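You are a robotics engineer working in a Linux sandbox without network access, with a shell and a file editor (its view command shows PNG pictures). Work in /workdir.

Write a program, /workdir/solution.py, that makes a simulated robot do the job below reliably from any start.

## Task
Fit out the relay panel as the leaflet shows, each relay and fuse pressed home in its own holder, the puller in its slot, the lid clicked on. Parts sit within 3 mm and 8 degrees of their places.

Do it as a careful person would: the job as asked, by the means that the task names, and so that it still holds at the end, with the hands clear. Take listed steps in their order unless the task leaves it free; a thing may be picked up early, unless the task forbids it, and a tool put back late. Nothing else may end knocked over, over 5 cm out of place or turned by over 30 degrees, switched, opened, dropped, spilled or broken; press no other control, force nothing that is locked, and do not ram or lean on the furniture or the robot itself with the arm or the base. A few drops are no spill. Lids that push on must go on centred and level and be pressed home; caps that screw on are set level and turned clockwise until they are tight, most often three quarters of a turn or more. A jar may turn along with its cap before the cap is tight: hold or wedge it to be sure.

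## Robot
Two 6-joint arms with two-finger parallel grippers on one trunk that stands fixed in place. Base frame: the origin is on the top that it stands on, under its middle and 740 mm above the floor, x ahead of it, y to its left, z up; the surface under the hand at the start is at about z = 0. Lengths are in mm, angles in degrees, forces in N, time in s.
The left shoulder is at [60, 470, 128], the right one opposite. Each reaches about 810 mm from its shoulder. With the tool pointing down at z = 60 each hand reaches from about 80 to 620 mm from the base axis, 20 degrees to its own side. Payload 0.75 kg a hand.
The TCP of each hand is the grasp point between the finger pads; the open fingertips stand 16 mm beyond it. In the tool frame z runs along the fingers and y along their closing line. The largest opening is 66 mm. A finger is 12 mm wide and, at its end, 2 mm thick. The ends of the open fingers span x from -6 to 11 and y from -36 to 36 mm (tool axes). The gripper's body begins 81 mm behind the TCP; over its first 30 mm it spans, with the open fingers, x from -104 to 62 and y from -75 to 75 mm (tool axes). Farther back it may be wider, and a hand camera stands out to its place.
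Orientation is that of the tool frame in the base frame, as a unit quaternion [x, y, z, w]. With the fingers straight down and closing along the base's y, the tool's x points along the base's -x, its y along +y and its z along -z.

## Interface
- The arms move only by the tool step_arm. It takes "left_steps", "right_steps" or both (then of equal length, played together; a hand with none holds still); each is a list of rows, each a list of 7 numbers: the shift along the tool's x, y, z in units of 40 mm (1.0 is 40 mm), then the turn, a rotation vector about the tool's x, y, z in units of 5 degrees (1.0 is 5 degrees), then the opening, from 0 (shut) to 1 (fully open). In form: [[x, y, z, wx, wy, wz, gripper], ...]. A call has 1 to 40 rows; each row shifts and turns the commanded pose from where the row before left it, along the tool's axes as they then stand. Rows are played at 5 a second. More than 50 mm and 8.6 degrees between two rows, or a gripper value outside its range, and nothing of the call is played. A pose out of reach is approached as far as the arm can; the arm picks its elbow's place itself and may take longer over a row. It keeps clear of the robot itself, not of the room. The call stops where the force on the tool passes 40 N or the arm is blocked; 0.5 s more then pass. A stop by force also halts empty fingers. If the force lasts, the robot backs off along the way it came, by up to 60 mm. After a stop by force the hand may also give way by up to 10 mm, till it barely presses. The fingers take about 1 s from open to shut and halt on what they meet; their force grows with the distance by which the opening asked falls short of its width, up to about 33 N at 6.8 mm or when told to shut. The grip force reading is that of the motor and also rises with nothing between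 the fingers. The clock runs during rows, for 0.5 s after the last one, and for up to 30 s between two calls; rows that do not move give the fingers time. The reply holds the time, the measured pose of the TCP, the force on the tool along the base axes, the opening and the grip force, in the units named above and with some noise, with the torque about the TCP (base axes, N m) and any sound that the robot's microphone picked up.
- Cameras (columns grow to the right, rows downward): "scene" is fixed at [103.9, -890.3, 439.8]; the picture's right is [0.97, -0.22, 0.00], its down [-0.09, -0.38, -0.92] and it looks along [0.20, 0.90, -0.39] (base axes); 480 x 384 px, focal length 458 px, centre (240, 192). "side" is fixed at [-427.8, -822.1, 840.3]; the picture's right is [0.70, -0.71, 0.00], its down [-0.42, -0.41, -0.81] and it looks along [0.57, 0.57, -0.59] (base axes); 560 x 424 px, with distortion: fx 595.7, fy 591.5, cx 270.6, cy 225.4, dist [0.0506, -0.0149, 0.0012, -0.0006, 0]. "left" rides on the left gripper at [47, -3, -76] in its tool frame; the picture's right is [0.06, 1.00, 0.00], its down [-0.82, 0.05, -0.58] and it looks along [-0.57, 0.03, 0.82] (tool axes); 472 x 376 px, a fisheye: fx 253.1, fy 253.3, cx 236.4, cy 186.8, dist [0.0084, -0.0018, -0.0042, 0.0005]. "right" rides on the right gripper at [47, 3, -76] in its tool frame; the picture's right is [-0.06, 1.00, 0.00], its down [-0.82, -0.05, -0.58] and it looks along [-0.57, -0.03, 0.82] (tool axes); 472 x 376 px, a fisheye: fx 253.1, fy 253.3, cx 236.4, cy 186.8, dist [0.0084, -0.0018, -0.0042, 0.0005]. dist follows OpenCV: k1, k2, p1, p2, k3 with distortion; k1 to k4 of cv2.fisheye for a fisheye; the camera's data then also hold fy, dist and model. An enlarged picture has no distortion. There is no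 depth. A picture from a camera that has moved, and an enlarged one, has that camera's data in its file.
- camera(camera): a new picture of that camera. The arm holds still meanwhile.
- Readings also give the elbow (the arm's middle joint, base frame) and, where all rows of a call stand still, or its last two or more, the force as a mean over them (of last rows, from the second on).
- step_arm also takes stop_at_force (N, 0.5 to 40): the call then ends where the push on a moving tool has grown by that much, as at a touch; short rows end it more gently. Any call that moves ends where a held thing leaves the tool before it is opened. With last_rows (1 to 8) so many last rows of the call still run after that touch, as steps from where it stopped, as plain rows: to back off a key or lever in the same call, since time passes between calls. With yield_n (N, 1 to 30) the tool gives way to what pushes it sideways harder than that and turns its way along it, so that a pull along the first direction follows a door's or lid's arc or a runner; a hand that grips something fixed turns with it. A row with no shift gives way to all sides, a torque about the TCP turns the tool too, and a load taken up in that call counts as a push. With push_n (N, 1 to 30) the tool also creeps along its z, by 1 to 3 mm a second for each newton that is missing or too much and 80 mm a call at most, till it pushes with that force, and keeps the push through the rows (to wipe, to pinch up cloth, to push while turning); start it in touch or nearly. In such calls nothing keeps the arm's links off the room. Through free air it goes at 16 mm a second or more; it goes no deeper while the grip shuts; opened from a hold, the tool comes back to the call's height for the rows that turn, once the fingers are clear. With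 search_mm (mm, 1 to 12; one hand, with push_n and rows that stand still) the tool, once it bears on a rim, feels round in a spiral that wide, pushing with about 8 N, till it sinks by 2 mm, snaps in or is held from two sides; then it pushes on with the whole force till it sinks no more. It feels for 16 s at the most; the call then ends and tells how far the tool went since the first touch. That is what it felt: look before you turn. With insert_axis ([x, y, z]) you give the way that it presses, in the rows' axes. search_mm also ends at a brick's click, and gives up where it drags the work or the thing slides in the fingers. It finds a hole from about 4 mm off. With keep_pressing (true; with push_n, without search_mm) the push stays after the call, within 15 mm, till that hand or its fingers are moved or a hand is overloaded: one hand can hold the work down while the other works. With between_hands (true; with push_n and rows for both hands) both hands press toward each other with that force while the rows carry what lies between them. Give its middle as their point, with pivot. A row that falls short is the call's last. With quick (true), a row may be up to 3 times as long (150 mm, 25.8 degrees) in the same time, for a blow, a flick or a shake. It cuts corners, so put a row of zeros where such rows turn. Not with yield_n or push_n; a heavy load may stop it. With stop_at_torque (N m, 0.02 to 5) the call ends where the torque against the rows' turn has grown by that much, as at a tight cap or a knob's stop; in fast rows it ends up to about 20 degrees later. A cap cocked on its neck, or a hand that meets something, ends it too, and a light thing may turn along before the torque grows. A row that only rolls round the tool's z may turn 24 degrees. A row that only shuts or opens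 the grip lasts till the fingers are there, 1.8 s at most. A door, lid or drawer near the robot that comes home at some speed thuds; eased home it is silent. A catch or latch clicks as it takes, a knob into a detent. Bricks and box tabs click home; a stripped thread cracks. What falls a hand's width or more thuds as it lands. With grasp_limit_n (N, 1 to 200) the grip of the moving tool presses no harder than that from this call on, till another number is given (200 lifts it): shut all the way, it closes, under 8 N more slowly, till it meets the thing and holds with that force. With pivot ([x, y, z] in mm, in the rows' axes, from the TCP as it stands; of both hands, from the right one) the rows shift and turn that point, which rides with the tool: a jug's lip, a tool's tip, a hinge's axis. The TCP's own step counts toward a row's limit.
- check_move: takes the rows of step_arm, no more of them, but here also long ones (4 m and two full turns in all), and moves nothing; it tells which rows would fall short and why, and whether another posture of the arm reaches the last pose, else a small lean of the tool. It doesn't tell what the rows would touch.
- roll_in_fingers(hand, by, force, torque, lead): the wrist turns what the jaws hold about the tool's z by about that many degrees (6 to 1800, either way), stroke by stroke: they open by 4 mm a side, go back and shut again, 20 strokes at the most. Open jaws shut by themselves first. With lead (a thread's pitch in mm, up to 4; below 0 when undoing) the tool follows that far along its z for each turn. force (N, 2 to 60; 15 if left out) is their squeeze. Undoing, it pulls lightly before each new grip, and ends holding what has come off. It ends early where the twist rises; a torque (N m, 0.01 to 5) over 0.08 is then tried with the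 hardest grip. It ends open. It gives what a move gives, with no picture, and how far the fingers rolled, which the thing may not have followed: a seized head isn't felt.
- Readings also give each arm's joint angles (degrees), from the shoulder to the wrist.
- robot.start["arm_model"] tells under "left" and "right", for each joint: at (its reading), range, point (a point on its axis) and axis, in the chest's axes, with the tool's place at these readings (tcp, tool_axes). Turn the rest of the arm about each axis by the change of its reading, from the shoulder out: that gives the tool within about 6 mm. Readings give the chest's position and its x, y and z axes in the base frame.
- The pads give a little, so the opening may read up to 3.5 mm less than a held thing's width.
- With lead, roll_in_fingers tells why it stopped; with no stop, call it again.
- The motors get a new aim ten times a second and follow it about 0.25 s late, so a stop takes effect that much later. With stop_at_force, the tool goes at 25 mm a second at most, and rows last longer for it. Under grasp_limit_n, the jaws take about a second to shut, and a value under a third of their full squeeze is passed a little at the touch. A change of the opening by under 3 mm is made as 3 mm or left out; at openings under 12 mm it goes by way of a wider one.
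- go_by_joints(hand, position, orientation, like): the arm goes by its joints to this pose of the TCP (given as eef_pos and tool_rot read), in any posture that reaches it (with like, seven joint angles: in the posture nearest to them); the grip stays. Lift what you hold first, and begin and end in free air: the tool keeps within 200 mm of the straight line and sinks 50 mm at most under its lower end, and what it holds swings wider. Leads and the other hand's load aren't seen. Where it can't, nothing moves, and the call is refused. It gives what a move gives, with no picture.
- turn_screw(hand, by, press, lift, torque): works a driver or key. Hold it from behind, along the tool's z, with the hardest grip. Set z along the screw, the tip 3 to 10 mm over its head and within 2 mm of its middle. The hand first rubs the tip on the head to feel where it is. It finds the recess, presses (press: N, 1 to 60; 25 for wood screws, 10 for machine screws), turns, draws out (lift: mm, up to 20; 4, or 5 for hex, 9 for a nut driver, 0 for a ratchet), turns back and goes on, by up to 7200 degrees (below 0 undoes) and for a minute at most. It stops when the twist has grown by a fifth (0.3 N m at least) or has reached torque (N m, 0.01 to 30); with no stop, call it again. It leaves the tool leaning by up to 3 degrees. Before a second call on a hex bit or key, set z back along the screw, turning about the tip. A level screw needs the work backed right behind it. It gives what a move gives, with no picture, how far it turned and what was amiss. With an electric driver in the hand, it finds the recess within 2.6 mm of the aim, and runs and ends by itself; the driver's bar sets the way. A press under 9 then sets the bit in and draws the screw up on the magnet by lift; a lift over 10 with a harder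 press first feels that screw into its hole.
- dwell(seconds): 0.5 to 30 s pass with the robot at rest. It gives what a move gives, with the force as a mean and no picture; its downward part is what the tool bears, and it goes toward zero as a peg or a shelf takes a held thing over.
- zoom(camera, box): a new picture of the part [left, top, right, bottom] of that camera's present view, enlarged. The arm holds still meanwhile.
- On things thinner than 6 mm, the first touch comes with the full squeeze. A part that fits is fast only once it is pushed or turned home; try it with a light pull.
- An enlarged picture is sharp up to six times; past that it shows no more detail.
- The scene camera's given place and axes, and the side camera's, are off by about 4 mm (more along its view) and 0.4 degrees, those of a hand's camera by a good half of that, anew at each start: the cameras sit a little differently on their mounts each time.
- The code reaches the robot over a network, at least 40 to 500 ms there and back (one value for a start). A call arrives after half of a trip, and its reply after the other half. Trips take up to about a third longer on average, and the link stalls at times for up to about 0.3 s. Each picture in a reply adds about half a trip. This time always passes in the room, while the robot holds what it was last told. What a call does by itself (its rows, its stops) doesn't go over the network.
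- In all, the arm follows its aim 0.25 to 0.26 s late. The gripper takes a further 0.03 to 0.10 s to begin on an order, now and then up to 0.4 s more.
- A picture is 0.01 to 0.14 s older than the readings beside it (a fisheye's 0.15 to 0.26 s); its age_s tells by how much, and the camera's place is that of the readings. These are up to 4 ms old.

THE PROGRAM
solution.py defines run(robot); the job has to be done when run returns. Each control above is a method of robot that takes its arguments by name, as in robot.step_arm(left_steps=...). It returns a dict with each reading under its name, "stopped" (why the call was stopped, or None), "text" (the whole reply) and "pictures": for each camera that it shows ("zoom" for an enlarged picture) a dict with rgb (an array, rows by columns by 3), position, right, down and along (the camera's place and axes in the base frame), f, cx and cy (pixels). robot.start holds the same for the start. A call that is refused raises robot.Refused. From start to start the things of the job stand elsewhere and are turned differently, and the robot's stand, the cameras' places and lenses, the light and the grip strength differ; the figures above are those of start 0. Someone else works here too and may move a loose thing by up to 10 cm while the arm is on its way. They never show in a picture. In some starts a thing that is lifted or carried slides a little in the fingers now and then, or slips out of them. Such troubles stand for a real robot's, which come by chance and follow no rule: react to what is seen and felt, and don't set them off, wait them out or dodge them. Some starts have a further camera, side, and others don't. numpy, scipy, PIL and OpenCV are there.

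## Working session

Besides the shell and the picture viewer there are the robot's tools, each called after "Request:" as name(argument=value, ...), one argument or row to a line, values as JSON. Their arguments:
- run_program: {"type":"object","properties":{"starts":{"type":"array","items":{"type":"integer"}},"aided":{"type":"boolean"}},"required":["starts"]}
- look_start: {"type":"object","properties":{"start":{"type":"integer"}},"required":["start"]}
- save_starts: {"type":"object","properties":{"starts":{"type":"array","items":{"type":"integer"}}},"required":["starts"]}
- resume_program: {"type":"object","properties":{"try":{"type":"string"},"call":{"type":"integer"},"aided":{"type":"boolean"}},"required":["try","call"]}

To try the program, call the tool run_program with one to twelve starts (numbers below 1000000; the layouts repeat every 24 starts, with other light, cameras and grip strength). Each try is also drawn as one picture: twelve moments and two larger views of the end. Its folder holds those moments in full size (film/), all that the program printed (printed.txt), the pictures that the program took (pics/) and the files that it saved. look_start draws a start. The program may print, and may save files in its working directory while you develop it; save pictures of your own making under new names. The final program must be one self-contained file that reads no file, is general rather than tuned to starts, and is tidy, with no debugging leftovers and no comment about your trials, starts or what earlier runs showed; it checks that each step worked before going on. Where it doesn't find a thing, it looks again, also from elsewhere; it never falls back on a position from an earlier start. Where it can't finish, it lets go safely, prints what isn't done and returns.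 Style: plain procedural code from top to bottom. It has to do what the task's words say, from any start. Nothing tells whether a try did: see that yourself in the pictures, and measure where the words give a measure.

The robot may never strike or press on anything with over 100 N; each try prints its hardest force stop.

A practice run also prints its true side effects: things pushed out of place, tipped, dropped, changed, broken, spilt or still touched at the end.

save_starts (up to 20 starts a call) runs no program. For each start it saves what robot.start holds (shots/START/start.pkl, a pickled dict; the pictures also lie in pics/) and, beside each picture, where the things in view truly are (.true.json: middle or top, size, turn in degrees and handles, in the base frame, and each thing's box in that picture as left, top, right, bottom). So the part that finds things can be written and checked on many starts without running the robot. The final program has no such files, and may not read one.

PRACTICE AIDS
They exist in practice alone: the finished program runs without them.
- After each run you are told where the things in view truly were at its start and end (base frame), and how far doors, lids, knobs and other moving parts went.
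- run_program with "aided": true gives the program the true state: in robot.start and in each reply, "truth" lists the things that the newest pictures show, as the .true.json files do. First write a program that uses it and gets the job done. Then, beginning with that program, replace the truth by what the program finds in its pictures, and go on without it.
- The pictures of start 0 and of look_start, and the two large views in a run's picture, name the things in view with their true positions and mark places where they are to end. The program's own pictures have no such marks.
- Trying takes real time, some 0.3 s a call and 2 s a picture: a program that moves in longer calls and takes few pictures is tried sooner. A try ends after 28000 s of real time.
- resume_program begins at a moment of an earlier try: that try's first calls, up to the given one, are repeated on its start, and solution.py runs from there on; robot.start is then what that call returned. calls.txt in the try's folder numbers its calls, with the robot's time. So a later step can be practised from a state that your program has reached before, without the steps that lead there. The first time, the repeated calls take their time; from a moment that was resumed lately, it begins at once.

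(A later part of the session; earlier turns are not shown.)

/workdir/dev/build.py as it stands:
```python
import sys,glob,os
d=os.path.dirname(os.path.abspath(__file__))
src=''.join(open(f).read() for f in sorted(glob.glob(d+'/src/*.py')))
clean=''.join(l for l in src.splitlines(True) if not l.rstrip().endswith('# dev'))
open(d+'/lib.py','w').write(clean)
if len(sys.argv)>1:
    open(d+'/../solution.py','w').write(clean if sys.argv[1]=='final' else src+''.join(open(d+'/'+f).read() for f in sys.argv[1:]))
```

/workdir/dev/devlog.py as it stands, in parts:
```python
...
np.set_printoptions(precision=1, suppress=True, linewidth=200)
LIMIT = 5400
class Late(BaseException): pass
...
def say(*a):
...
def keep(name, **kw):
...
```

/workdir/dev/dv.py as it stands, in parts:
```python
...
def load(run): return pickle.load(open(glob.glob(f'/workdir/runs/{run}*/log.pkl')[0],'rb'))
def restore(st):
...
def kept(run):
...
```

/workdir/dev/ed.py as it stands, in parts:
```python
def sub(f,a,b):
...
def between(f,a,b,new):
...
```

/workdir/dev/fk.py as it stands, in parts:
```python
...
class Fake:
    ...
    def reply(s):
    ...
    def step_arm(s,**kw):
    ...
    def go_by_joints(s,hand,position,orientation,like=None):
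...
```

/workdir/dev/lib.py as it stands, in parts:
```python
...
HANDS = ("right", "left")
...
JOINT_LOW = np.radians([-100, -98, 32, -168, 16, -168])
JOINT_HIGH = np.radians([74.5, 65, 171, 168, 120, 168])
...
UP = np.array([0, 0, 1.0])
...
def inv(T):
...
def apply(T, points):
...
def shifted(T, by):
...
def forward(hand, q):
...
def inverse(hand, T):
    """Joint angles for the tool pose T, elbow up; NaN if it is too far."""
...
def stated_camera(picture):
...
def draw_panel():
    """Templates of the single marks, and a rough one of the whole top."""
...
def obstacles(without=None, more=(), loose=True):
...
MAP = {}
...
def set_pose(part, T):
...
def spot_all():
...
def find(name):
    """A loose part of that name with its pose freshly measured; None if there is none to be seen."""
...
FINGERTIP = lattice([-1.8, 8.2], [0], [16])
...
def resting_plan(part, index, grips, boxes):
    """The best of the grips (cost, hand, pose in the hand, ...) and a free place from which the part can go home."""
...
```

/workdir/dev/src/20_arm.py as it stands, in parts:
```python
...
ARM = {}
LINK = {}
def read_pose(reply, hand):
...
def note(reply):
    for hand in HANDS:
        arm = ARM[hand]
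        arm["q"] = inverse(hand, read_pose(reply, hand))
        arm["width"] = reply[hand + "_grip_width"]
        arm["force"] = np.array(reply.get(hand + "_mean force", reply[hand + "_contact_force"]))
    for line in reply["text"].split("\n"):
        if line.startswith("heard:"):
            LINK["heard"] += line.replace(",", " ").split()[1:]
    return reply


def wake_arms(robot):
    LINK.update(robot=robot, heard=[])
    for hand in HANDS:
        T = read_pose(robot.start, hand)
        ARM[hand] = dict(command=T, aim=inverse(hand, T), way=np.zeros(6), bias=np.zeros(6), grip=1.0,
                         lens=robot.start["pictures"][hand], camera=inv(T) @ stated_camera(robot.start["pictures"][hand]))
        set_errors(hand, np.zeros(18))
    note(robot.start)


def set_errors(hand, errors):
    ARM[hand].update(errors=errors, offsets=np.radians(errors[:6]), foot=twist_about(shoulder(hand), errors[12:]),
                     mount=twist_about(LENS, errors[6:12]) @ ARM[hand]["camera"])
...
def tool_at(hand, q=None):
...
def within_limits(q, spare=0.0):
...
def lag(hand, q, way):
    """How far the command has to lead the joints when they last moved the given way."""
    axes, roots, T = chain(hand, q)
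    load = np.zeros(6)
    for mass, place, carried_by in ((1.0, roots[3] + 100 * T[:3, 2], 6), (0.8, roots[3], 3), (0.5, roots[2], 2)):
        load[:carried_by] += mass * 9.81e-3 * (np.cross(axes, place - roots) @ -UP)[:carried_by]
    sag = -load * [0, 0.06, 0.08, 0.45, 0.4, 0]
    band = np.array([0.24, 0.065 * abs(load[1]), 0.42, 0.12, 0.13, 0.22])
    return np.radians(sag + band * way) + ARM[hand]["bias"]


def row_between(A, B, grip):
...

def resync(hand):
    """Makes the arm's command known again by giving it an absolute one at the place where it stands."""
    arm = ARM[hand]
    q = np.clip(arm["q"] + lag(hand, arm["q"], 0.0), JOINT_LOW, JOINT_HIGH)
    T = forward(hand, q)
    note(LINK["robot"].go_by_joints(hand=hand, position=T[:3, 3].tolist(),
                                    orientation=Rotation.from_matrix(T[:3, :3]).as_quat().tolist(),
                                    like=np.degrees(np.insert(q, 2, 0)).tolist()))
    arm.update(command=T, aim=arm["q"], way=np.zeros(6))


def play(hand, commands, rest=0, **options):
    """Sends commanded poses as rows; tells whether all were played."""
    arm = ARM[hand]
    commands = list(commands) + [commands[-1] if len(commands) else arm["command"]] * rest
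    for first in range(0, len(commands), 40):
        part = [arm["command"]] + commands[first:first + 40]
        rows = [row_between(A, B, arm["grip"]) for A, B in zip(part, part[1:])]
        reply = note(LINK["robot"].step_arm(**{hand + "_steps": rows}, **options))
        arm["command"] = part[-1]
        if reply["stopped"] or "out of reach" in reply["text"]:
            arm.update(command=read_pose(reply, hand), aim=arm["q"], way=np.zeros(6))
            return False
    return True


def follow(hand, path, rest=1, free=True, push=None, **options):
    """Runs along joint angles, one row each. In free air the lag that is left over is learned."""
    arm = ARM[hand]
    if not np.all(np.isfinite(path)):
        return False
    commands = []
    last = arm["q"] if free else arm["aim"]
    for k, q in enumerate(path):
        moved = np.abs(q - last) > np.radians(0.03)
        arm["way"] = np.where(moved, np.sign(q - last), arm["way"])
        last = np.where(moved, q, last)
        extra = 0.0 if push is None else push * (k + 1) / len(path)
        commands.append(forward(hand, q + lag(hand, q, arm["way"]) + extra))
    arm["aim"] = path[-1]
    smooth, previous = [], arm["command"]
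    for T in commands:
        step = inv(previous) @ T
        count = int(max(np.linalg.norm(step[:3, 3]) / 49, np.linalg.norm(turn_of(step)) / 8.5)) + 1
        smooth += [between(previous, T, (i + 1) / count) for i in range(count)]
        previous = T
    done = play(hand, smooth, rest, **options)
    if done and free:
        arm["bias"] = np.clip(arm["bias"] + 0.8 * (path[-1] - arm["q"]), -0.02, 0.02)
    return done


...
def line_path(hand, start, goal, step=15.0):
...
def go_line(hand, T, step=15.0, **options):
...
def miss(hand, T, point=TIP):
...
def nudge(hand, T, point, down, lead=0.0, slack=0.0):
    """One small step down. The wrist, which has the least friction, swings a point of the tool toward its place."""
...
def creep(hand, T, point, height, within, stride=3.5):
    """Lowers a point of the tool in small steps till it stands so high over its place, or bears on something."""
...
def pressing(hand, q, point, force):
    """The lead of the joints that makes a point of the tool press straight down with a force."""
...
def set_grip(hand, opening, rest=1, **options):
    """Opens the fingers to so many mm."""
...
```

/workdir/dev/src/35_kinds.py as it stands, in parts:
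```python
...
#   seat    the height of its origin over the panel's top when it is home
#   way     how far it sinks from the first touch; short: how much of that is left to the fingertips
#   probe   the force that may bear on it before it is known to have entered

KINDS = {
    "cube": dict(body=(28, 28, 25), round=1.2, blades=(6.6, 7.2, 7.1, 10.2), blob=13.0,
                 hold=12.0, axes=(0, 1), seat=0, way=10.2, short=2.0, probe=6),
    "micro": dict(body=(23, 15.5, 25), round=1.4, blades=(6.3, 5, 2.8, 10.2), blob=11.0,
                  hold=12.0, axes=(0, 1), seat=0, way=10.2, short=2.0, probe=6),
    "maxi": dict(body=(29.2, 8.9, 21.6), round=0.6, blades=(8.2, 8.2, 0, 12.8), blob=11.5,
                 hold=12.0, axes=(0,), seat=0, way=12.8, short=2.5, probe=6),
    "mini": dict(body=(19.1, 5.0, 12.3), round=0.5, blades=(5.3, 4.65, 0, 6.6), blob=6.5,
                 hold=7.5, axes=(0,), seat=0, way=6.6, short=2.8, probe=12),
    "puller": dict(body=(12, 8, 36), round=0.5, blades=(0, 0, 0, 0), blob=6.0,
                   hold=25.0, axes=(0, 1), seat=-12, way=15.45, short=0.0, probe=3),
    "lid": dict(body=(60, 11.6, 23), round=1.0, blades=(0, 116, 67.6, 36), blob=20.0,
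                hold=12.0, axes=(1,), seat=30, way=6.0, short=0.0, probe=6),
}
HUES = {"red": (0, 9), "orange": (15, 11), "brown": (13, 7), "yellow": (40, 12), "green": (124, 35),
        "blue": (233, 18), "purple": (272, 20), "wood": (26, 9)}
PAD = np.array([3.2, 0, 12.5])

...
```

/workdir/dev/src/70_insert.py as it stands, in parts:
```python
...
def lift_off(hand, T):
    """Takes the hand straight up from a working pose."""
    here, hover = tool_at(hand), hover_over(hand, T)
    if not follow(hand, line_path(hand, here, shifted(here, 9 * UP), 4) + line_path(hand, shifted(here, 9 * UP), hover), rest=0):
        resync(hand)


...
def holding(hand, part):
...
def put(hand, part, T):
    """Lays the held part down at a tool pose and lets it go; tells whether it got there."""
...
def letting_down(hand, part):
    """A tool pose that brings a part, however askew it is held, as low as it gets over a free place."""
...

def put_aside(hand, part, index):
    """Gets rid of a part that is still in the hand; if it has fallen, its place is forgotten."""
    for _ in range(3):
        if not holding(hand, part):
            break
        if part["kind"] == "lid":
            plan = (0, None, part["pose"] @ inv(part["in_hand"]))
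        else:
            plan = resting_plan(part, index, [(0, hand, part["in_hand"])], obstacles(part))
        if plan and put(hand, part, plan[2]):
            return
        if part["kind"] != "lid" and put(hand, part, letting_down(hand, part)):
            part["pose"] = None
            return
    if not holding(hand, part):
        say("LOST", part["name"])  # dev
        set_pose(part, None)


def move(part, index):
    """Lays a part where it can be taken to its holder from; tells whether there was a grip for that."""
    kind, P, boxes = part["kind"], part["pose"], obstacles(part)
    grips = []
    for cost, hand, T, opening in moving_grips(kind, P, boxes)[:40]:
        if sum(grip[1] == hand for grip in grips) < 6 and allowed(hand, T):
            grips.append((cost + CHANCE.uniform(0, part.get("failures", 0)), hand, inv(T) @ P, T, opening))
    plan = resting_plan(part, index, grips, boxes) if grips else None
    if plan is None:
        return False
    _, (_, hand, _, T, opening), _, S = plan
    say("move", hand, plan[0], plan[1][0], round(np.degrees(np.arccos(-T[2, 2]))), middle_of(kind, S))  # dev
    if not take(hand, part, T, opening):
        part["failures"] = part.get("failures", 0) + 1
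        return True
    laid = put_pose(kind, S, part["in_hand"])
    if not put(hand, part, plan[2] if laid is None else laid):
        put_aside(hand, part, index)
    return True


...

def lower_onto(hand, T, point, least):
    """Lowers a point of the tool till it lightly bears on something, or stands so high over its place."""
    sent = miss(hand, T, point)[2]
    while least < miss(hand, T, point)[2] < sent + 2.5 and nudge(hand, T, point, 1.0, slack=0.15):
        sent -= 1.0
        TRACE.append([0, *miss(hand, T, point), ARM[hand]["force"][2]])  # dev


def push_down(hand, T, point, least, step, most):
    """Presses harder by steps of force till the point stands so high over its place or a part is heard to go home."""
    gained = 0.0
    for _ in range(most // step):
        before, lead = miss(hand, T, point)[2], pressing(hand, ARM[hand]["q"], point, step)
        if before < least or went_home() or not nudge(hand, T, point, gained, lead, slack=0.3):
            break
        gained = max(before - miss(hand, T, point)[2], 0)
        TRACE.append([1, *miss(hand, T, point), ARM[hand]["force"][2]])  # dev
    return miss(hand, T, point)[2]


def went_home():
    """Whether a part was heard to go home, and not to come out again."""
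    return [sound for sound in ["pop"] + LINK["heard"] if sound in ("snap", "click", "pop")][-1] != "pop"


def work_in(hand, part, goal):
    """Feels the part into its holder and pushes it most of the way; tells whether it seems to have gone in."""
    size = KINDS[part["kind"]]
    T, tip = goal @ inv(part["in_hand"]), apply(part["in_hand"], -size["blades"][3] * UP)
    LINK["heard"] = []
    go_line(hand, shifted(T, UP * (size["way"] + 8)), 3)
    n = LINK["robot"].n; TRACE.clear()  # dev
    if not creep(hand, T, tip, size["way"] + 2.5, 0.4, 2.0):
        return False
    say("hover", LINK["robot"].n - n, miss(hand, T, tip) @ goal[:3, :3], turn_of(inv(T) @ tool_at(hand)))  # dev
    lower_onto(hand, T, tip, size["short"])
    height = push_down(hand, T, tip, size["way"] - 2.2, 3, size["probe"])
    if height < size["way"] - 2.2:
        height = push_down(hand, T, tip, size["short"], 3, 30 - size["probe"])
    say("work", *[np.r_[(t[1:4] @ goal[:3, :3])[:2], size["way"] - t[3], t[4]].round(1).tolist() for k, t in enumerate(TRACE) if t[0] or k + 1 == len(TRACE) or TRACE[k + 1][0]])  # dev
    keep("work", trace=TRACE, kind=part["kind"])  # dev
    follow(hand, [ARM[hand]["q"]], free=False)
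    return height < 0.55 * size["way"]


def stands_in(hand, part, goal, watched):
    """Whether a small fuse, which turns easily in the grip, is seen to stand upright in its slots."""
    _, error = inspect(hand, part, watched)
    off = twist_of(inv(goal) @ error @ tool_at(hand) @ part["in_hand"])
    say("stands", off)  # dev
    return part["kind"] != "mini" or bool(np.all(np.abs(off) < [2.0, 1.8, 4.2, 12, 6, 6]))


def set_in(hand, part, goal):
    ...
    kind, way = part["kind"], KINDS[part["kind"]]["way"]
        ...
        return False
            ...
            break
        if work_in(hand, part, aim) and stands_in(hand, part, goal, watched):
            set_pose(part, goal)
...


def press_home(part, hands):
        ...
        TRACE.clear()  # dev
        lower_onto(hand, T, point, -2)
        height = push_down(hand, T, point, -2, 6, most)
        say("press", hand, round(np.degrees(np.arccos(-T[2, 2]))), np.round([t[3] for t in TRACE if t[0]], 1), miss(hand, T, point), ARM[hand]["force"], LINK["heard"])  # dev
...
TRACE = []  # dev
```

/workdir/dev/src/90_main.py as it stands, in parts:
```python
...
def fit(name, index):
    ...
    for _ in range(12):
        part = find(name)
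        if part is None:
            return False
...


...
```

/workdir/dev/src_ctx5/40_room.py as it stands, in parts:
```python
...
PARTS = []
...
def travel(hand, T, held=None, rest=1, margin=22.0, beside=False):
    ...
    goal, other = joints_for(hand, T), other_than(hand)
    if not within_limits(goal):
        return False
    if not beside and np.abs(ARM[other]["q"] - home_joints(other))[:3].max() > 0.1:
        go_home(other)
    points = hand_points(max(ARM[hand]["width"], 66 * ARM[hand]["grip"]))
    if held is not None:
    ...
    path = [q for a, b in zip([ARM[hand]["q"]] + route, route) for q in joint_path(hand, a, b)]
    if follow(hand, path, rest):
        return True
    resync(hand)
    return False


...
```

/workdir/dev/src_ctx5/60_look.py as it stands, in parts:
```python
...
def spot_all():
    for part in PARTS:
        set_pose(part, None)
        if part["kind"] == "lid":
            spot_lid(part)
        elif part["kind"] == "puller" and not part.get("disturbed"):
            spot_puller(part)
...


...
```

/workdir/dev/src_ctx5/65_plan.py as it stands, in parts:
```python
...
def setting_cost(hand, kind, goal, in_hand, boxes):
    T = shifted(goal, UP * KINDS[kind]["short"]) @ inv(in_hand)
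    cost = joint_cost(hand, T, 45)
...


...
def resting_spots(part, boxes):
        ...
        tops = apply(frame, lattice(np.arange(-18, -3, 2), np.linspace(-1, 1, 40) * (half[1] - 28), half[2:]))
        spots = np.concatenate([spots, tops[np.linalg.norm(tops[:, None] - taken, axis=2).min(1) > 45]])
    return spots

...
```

```bash
cd /workdir/dev; cp -r src src_ctx6; cat ed.py; python3 - <<'EOF'
from ed import *
f='20_arm.py'
sub(f,'''    note(robot.start)

''','''    note(robot.start)
    for hand in HANDS:
        resync(hand)

''')
sub(f,'''        ARM[hand] = dict(command=T, aim=inverse(hand, T), way=np.zeros(6), bias=np.zeros(6), grip=1.0,
                         lens=robot.start["pictures"][hand], camera=inv(T) @ stated_camera(robot.start["pictures"][hand]))''','''        lens = robot.start["pictures"][hand]
        ARM[hand] = dict(bias=np.zeros(6), grip=1.0, lens=lens, camera=inv(T) @ stated_camera(lens))''')
sub(f,'''    sag = -load * [0, 0.06, 0.08, 0.45, 0.4, 0]
    band = np.array([0.24, 0.065 * abs(load[1]), 0.42, 0.12, 0.13, 0.22])
''','''    sag = -load * [0, 0.123, 0.107, 0.49, 0.22, 0]
    band = np.array([0.3, 0.08, 0.08, 0.13, 0.13, 0.24]) + np.abs(load) * [0, 0.072, 0.072, 0, 0, 0]
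''')
sub(f,"arm.update(command=T, aim=arm[\"q\"], way=np.zeros(6))\n\n\ndef play","arm.update(command=T, known=True, aim=arm[\"q\"], way=np.zeros(6))\n\n\ndef play")
sub(f,'arm.update(command=read_pose(reply, hand), aim=arm["q"], way=np.zeros(6))','arm.update(command=forward(hand, arm["q"] + lag(hand, arm["q"], 0.0)), known=False, aim=arm["q"], way=np.zeros(6))')
sub(f,'np.clip(arm["bias"] + 0.8 * (path[-1] - arm["q"]), -0.02, 0.02)','np.clip(arm["bias"] + 0.25 * (path[-1] - arm["q"]), -0.01, 0.01)')
sub(f,'''    for line in reply["text"].split("\\n"):''','''    LINK["clock"] = reply["clock"]
    for line in reply["text"].split("\\n"):''')
f='40_room.py'
sub(f,'''    if not within_limits(goal):
        return False
    if not beside''','''    if not within_limits(goal):
        return False
    if not ARM[hand]["known"]:
        resync(hand)
    if not beside''')
sub(f,'''    if follow(hand, path, rest):
        return True
    resync(hand)
    return False
''','''    return follow(hand, path, rest)
''')
f='70_insert.py'
sub(f,'''    if not follow(hand, line_path(hand, here, shifted(here, 9 * UP), 4) + line_path(hand, shifted(here, 9 * UP), hover), rest=0):
        resync(hand)
''','''    follow(hand, line_path(hand, here, shifted(here, 9 * UP), 4) + line_path(hand, shifted(here, 9 * UP), hover), rest=0)
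''')
between(f,'def lower_onto','def went_home','''def push_down(hand, T, point, least, step, most):
    """Lowers a point of the tool, and presses harder by steps once it bears on something, up to a force.
    Ends sooner if it stands so high over its place or a part is heard to go home; gives that height."""
    gained, presses = 0.0, 0
    for _ in range(45):
        before, force = miss(hand, T, point)[2], ARM[hand]["force"][2]
        if before < least or force > most or presses * step > most + 3 or went_home():
            break
        if force < 4:
            moved = nudge(hand, T, point, 1.0, slack=0.15)
        else:
            moved = nudge(hand, T, point, gained, pressing(hand, ARM[hand]["q"], point, step), slack=0.3)
        gained = np.clip(before - miss(hand, T, point)[2], 0, 1.5)
        presses += force >= 4 and gained < 1
        TRACE.append([force >= 4, *miss(hand, T, point), ARM[hand]["force"][2]])  # dev
        if not moved:
            break
    return miss(hand, T, point)[2]


''')
sub(f,'''    if not creep(hand, T, tip, size["way"] + 2.5, 0.4, 2.0):''','''    if not creep(hand, T, tip, size["way"] + 3, size["aim"], 2.0):''')
sub(f,'''    lower_onto(hand, T, tip, size["short"])
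    height = push_down(hand, T, tip, size["way"] - 2.2, 3, size["probe"])
    if height < size["way"] - 2.2:
        height = push_down(hand, T, tip, size["short"], 3, 30 - size["probe"])
''','''    height = push_down(hand, T, tip, size["way"] - 2.2, 3, size["probe"])
    if height < size["way"] - 2.2:
        height = push_down(hand, T, tip, size["short"], 3, size["push"])
''')
sub(f,'return height < 0.55 * size["way"]','return went_home() or height < size["held"]')
sub(f,'''    return part["kind"] != "mini" or bool(np.all(np.abs(off) < [2.0, 1.8, 4.2, 12, 6, 6]))''','''    return went_home() or bool(np.all(np.abs(off) < [2.0, 2.0, 4.2, 14, 6, 6]))''')
sub(f,'''if work_in(hand, part, aim) and stands_in(hand, part, goal, watched):''','''if work_in(hand, part, aim) and (kind != "mini" or went_home() or stands_in(hand, part, goal, watched)):''')
sub(f,'''        lower_onto(hand, T, point, -2)
''','')
f='35_kinds.py'
between(f,'#   way ','HUES =','''#   way     how far it sinks from the first touch; short: how much of that is left to the fingertips
#   held    how much of the way may be left when it is let go
#   aim     how well it is centred before it is lowered
#   probe   the force that may bear on it before it is known to have entered; push: the force after that

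KINDS = {
    "cube": dict(body=(28, 28, 25), round=1.2, blades=(6.6, 7.2, 7.1, 10.2), blob=13.0, hold=12.0, axes=(0, 1),
                 seat=0, way=10.2, short=2.0, held=5.6, aim=0.6, probe=10, push=30),
    "micro": dict(body=(23, 15.5, 25), round=1.4, blades=(6.3, 5, 2.8, 10.2), blob=11.0, hold=12.0, axes=(0, 1),
                  seat=0, way=10.2, short=2.0, held=5.6, aim=0.6, probe=10, push=30),
    "maxi": dict(body=(29.2, 8.9, 21.6), round=0.6, blades=(8.2, 8.2, 0, 12.8), blob=11.5, hold=12.0, axes=(0,),
                 seat=0, way=12.8, short=2.5, held=7.0, aim=0.6, probe=10, push=30),
    "mini": dict(body=(19.1, 5.0, 12.3), round=0.5, blades=(5.3, 4.65, 0, 6.6), blob=6.5, hold=7.5, axes=(0,),
                 seat=0, way=6.6, short=2.8, held=3.6, aim=0.55, probe=14, push=26),
    "puller": dict(body=(12, 8, 36), round=0.5, blades=(0, 0, 0, 0), blob=6.0, hold=25.0, axes=(0, 1),
                   seat=-12, way=15.45, short=0.3, held=2.5, aim=0.7, probe=8, push=10),
    "lid": dict(body=(60, 11.6, 23), round=1.0, blades=(0, 116, 67.6, 36), blob=20.0, hold=12.0, axes=(1,),
                seat=30, way=6.0, short=-1.0, held=3.3, aim=0.9, probe=10, push=30),
}
''')
f='65_plan.py'
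sub(f,'axis=2).min(1) > 45]])','axis=2).min(1) > 60]])')
sub(f,'T = shifted(goal, UP * KINDS[kind]["short"]) @ inv(in_hand)','T = shifted(goal, UP * max(KINDS[kind]["short"], 0)) @ inv(in_hand)')
f='60_look.py'
sub(f,'''    for part in PARTS:
        set_pose(part, None)
        if part["kind"] == "lid":''','''    for part in PARTS:
        set_pose(part, part["pose"])
        if part["kind"] == "lid":''')
sub(f,'''        elif part["kind"] == "puller" and not part.get("disturbed"):''','''        elif part["kind"] == "puller" and part["pose"] is None and not part.get("disturbed"):''')
EOF
cat src/55_fit.py | grep -n '^def '; cat fk.py | head -80
```

```text
def sub(f,a,b):
    f='/workdir/dev/src/'+f; s=open(f).read(); assert s.count(a)==1,(f,a,s.count(a)); open(f,'w').write(s.replace(a,b))
def between(f,a,b,new):
    f='/workdir/dev/src/'+f; s=open(f).read(); i=s.index(a); j=s.index(b,i) if b else len(s); open(f,'w').write(s[:i]+new+s[j:])
9:def outline(kind):
35:def hue_of(colours):
42:def ramp(values, zero, one):
46:def likeness(colours, colour):
60:def prepared(picture, colour, on_table=True):
77:def seen_edges(kind, eye):
97:def behind_fingers(points, eye, opening):
108:def search_edges(view, kind, T, reach):
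137:def fit_part(views, kind, T, reaches, prior=None, blades=True):
156:def judge(views, kind, T):
168:def lying(kind, x, y, floor, heading, on_edge=False):
175:def same_box(kind, T):
185:def locate(views, kind, place, floor=0.0, thorough=False):
218:def recentred(views, kind, place):
229:def body_colour(views, kind, T):
# kinematic stand-in with perception stubbed, to catch crashes
import sys,pickle,os; sys.path.insert(0,'/workdir'); os.chdir('/tmp')
import numpy as np, solution as S
from solution import *
n=int(sys.argv[1])
class Fake:
    class Refused(Exception): pass
    def __init__(s):
        s.start=pickle.load(open(f'/workdir/shots/{n}/start.pkl','rb')); s.T={h:read_pose(s.start,h) for h in HANDS}; s.g={h:1 for h in HANDS}; s.t=0; s.w={}
        s.M={h:inv(s.T[h])@stated_camera(s.start['pictures'][h]) for h in HANDS}
    def at(s,h):
        q=inverse(h,s.T[h]); return forward(h,q-lag(h,q,ARM[h]['way'])+ARM[h]['bias'])
    def reply(s):
        r=dict(stopped=None,text='',clock=s.t)
        for h in HANDS: T=s.at(h); r.update({h+'_eef_pos':T[:3,3],h+'_tool_rot':Rotation.from_matrix(T[:3,:3]).as_quat(),h+'_grip_width':max(66*s.g[h],s.w.get(h,0)),h+'_contact_force':[0,0,0]})
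        return r
    def step_arm(s,**kw):
        for h in HANDS:
            for r in kw.get(h+'_steps',[]):
                assert np.linalg.norm(r[:3])*40<=50 and np.linalg.norm(r[3:6])*5<=8.6,r
                s.T[h]=s.T[h]@twist(np.r_[np.array(r[:3])*40,np.array(r[3:6])*5]); s.t+=.2
                if r[6]==0 and s.g[h]>0: s.w[h]=66*s.g[h]-10
                if r[6]>0: s.w[h]=0
                s.g[h]=r[6]
        s.t+=.7
        return s.reply()
    def check_move(s,**k): return dict(text='')
    def camera(s,camera,box=None):
        C=s.at(camera)@s.M[camera]; p=dict(s.start['pictures'][camera],position=C[:3,3],right=C[:3,0],down=C[:3,1],along=C[:3,2])
        return dict(pictures={camera:p,'zoom':p},text='')
    zoom=camera
    def go_by_joints(s,hand,position,orientation,like=None):
        s.T[hand]=pose(Rotation.from_quat(orientation).as_matrix(),position); return s.reply()
def bearings():
    st=pickle.load(open('/workdir/dev/st.pkl','rb'))[n]; PANEL['pose']=st['PANEL']['pose']
    for h in HANDS: ARM[h]['tint']=np.ones(3)
    furnish(); ROOM.update(racks=[],seated=[]); MAP.update(pickle.load(open(f'/tmp/map{n}.pkl','rb'))); MAP['wrong']=[]; find_furniture(); spot_all(); return True
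S.get_bearings=bearings
S.recognise=lambda pics,p,th:(p['kind'],p['colour'],p['pose'] if p['pose'] is not None else lying(p['kind'],*p['place'][:2],floor_at(p['place']),CHANCE.uniform(0,360)))
rf=S.fit_part; S.fit_part=lambda v,k,T,*a,**kw:(rf(v,k,T,*a,**kw),T)[1]
rj=S.judge; S.judge=lambda *a:(rj(*a),np.ones(4))[1]
rp=S.press_home; S.press_home=lambda *a:(rp(*a),True)[1]
open('trace.txt','w'); open('keep.pkl','w'); S.run(Fake())
```

```bash
cd /workdir/dev; python3 - <<'EOF'
from ed import *
f='20_arm.py'
between(f,'def resync','def follow','''def lose_track(hand):
    """Guesses the arm's command from where it stands."""
    arm = ARM[hand]
    q = np.clip(arm["q"] + lag(hand, arm["q"], 0.0), JOINT_LOW, JOINT_HIGH)
    arm.update(command=forward(hand, q), known=False, aim=arm["q"], way=np.zeros(6))


def resync(hand):
    """Makes the arm's command known by giving it an absolute one at the place where it stands."""
    robot, arm = LINK["robot"], ARM[hand]
    lose_track(hand)
    try:
        note(robot.go_by_joints(hand=hand, position=arm["command"][:3, 3].tolist(),
                                orientation=Rotation.from_matrix(arm["command"][:3, :3]).as_quat().tolist(),
                                like=np.degrees(np.insert(arm["q"], 2, 0)).tolist()))
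    except robot.Refused:
        say("REFUSED resync")  # dev
        return
    arm["known"] = True


def play(hand, commands, rest=0, **options):
    """Sends commanded poses as rows; tells whether all were played."""
    robot, arm = LINK["robot"], ARM[hand]
    commands = list(commands) + [commands[-1] if len(commands) else arm["command"]] * rest
    for first in range(0, len(commands), 40):
        part = [arm["command"]] + commands[first:first + 40]
        rows = [row_between(A, B, arm["grip"]) for A, B in zip(part, part[1:])]
        try:
            reply = note(robot.step_arm(**{hand + "_steps": rows}, **options))
        except robot.Refused:
            say("REFUSED", traceback.format_exc()[-200:])  # dev
            return False
        arm["command"] = part[-1]
        if reply["stopped"] or "out of reach" in reply["text"]:
            lose_track(hand)
            return False
    return True


''')
f='70_insert.py'
between(f,'def put_aside','def move(','''def put_aside(hand, part, index):
    """Gets rid of a part that is still in the hand; unless it is laid down neatly, its place is forgotten."""
    for _ in range(3):
        if not holding(hand, part):
            break
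        if part["kind"] == "lid":
            plan = (0, None, part["pose"] @ inv(part["in_hand"]))
        else:
            plan = resting_plan(part, index, [(0, hand, part["in_hand"])], obstacles(part))
        if plan and put(hand, part, plan[2]):
            return
        if part["kind"] != "lid" and put(hand, part, letting_down(hand, part)):
            part["pose"] = None
            return
    if holding(hand, part):
        here = tool_at(hand)
        go_line(hand, shifted(here, -UP * apply(here, FINGERTIP)[:, 2].min()), 5, free=False, stop_at_force=10)
        set_grip(hand, ARM[hand]["width"] + 10)
        go_line(hand, here, 5)
    say("LOST", part["name"])  # dev
    set_pose(part, None)


''')
f='90_main.py'
sub(f,'''        part = find(name)
        if part is None:''','''        part = find(name) if LINK["clock"] < PATIENCE else None
        if part is None:''')
sub(f,'''the job

''','''the job

PATIENCE = 9000


''')
EOF
sed -i 's/^LIMIT = 5400/LIMIT = 6300/' devlog.py
python3 build.py devlog.py; ls /tmp/map*.pkl | head -3; time timeout 560 python3 fk.py 0 | tail -3; grep -c . /tmp/trace.txt; grep -e CRASH -e REFUSED -e LOST /tmp/trace.txt | head
```

```text
/tmp/map0.pkl
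/tmp/map1.pkl
/tmp/map2.pkl
KeyError: 'way'

calls 1 clock 0 real 0 cpu 0
14
1/0 CRASH es(np.insert(arm["q"], 2, 0)).tolist()))
real	0m0.659s
user	0m0.646s
sys	0m0.106s
```

```bash
cd /workdir/dev; sed -i "s/ARM\[h\]\['way'\]/ARM[h].get('way',0)/" fk.py; time timeout 570 python3 fk.py 0 | tail -3; grep -c . /tmp/trace.txt; grep -e CRASH -e REFUSED -e LOST /tmp/trace.txt | head; grep -e ===== /tmp/trace.txt | wc -l; grep work /tmp/trace.txt | head -3
```

```text
Not done: small orange fuse, small red fuse, small blue fuse, small yellow fuse, small red fuse, small blue fuse, lid
calls 1124 clock 1609 real 167 cpu 166
187
25
73/89 work [-0.1, 0.0, 8.7, 0.0]
212/278 work [-0.1, -0.0, 8.6, 0.0]
297/407 work [0.1, 0.0, 8.7, 0.0]
real	2m47.746s
user	2m46.507s
sys	0m0.663s
```

```bash
cd /workdir/dev; awk '/===== 9 /{f=1} f' /tmp/trace.txt | head -20 | cut -c1-150
```

```text
812/1125 ===== 9 small orange fuse
816/1132 ===== 10 small red fuse
820/1138 ===== 11 small blue fuse
825/1150 ===== 12 small yellow fuse
830/1161 ===== 13 small red fuse
834/1167 ===== 14 small green fuse
839/1182 move right 6.17 3.39 15 [ 426.  -360.     2.5]
842/1192 there 2.00 [0. 0. 0.]
849/1199 take right True [-0.   0.   0.7] 28.90
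850/1200 width 18.90 18.90
863/1223 direct right 1.13 52
865/1228 there 2.00 [0. 0. 0.]
872/1234 take right True [-0.   0.   0.7] 29.10
873/1235 width 19.10 19.10
879/1252 inspect True 1.80 [0. 0. 0. 0. 0. 0.] [-0. -0.  0.]
883/1256 hover 3 [ 0.  -0.   9.9] [ 0.  0. -0.]
891/1263 work [0.0, -0.0, 4.6, 0.0]
894/1264 inspect True 1.80 [0. 0. 0. 0. 0. 0.] [0. 0. 0.]
894/1264 stands [ 0. -0.  2. -0.  0. -0.]
911/1289 press right 0 [] [-0.  -0.1 -2.8] [0 0 0] []
```

```bash
cd /workdir/dev; cat dv.py; python3 - <<'EOF'
import pickle,numpy as np
from lib import *
np.set_printoptions(precision=1,suppress=True,linewidth=200)
K=[]
with open('/tmp/keep.pkl','rb') as f:
    while True:
        try: K.append(pickle.load(f))
        except EOFError: break
for k in K:
    if k['name']=='look' and 812<k['n']<835: print(k['n'],k['part']['name'],k['part']['place'],len(k['pics']),k['found'] and k['found'][2][:3,3])
st=[k for k in K if k['name']=='mark' and k['index']==9][0]['st']
for p in st['PARTS']: print(p['name'],p['place'],p['pose'] is not None)
for h in HANDS: print(np.degrees(st['ARM'][h]['q']),st['ARM'][h]['known'],np.degrees(st['ARM'][h]['bias']))
EOF
```

```text
import sys,pickle,glob; sys.path.insert(0,'/workdir'); sys.path.insert(0,'/workdir/dev')
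import lib
from lib import *
from mont import montage
np.set_printoptions(precision=2,suppress=True,linewidth=200)
def load(run): return pickle.load(open(glob.glob(f'/workdir/runs/{run}*/log.pkl')[0],'rb'))
def restore(st):
    for k,v in st.items():
        g=getattr(lib,k); g.clear(); (g.update if isinstance(v,dict) else g.extend)(v)
def bgr(p,g=1): return np.ascontiguousarray((255*(p['rgb'][...,::-1]/255.)**g).astype(np.uint8))
def line(im,p,C,X,col,s=1):
    uv=(project(p,apply(inv(C),X))+.5)*s-.5
    cv2.polylines(im,[np.round(uv*16).astype(np.int32)],False,col,1,cv2.LINE_AA,4)
def setup(run):
    D=load(run); restore(pickle.load(open('/workdir/dev/st.pkl','rb'))[int(run[9:])] if run.startswith('012') else [k for k in D['keep'] if k['name']=='state'][-1]['st'])
    for k in D['keep']:
        if 'pic' in k: k['pic'].setdefault('opening',66.)
    for h in HANDS:
        if 'tint' not in ARM[h]: ARM[h]['tint']=table_tint([k['pic'] for k in D['keep'] if k['name'] in('cal','survey') and k['pic']['hand']==h])
    return D
def mapim(M,s=1): 
    im=np.uint8(np.clip(M[::-1,::-1,::-1]*190,0,255)); return np.ascontiguousarray(im if s==1 else cv2.resize(im,None,fx=s,fy=s,interpolation=cv2.INTER_CUBIC))

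KIND={h[0]:h[1] for h in HOLDERS}
def colour(n): return 'white' if 'puller' in n else n.split()[-2]
def overlay(view,kind,T,span=60,size=200,g=.8):
    p=view['picture']; C=view['camera']; c=middle_of(kind,T); x=apply(inv(C),c); uv=project(p,x); k=size/(p['f']*span/np.linalg.norm(x))
    M=np.array([[k,0,size/2-k*uv[0]],[0,k,size/2-k*uv[1]]]); im=cv2.warpAffine(bgr(p,g),M,(size,size),flags=cv2.INTER_AREA if k<1 else cv2.INTER_CUBIC)
    m,a,l,o,rim,bl=seen_edges(kind,apply(inv(T),C[:3,3]))
    for mi,ai,li,r,b in zip(m,a,l,rim,bl):
        e=project(p,apply(inv(C)@T,[mi-ai*li*.3,mi+ai*li*.3]))@M[:,:2].T+M[:,2]
        cv2.line(im,*[tuple(int(v) for v in np.round(q*16)) for q in e],(0,255,0) if r else (255,0,255) if b else (255,255,0),1,cv2.LINE_AA,4)
    return im
def kept(run):
    with open(f'/workdir/runs/{run}/keep.pkl','rb') as f:
        while True:
            try: k=pickle.load(f)
            except EOFError: return
            yield k
def rgb(p):
    if 'rgb' not in p: p['rgb']=cv2.imdecode(p['jpg'],1)
    return p
816 small orange fuse [  -8.  -350.     2.5] 2 [  -6.9 -356.     2.5]
820 small red fuse [  32.  -348.     2.5] 2 [  32.1 -341.9    2.5]
825 small blue fuse [ 18.  350.    2.5] 2 [ 19.6 355.9   2.5]
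830 small yellow fuse [ 40.  -76.    2.5] 2 [ 41.2 -82.    2.5]
834 small red fuse [  32.  -348.     2.5] 2 [  32.1 -341.9    2.5]
small orange fuse [  -8.  -350.     2.5] False
small red fuse [  32.  -348.     2.5] False
small blue fuse [ 18.  350.    2.5] False
small yellow fuse [ 40.  -76.    2.5] False
small red fuse [ 520.  -472.     2.5] False
small green fuse [ 594.  -426.     2.5] False
small white fuse [ 456.  -508.     2.5] False
small blue fuse [  8.  160.    2.5] False
small purple fuse [358.  388.    2.5] False
fuse puller [260. 168.  22.] True
lid [ 118.  -184.    47.5] True
[57.8 21.8 85.3  0.  73.  57.8] True [-0.  0. -0.  0. -0. -0.]
[  5.  -24.2 109.7  -0.   94.5   5. ] True [-0.  0. -0.  0. -0. -0.]
```

```bash
cd /workdir/dev; python3 - <<'EOF'
from dv import *
k=[k for k in kept('028_start0') if k['name']=='map'][0]
draw_panel(); restore(k['st']); MAP['colours']=MAP['colours'].astype(np.float32); MAP['edges']=MAP['edges'].astype(np.float32)
old=[p['place'] for p in PARTS]
for p in PARTS: set_pose(p,None)
spot_all()
print(max(np.linalg.norm(a-p['place']) for a,p in zip(old,PARTS)), PARTS[-1]['place'])
pickle.dump({a:MAP[a] for a in ('colours','edges')},open('/tmp/map0.pkl','wb'))
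EOF
timeout 500 python3 fk.py 0 | tail -2;  grep -e CRASH -e REFUSED -e LOST /tmp/trace.txt | head
```

```text
0.0 [530.  282.   47.5]
The panel is fitted out and closed.
calls 1576 clock 2181 real 87 cpu 87
```

```bash
cd /workdir/dev; python3 build.py devlog.py; grep -n "^LIMIT" ../solution.py; grep -c "def main" ../solution.py; python3 -m py_compile ../solution.py && echo ok; df -h /workdir | tail -1; ls /workdir/runs | tail -3; pgrep -af python | head
```

```text
2000:LIMIT = 6300
0
ok
/dev/vda        252G  4.2G   77G   6% /
032_start1
032_start2
032_start3
```

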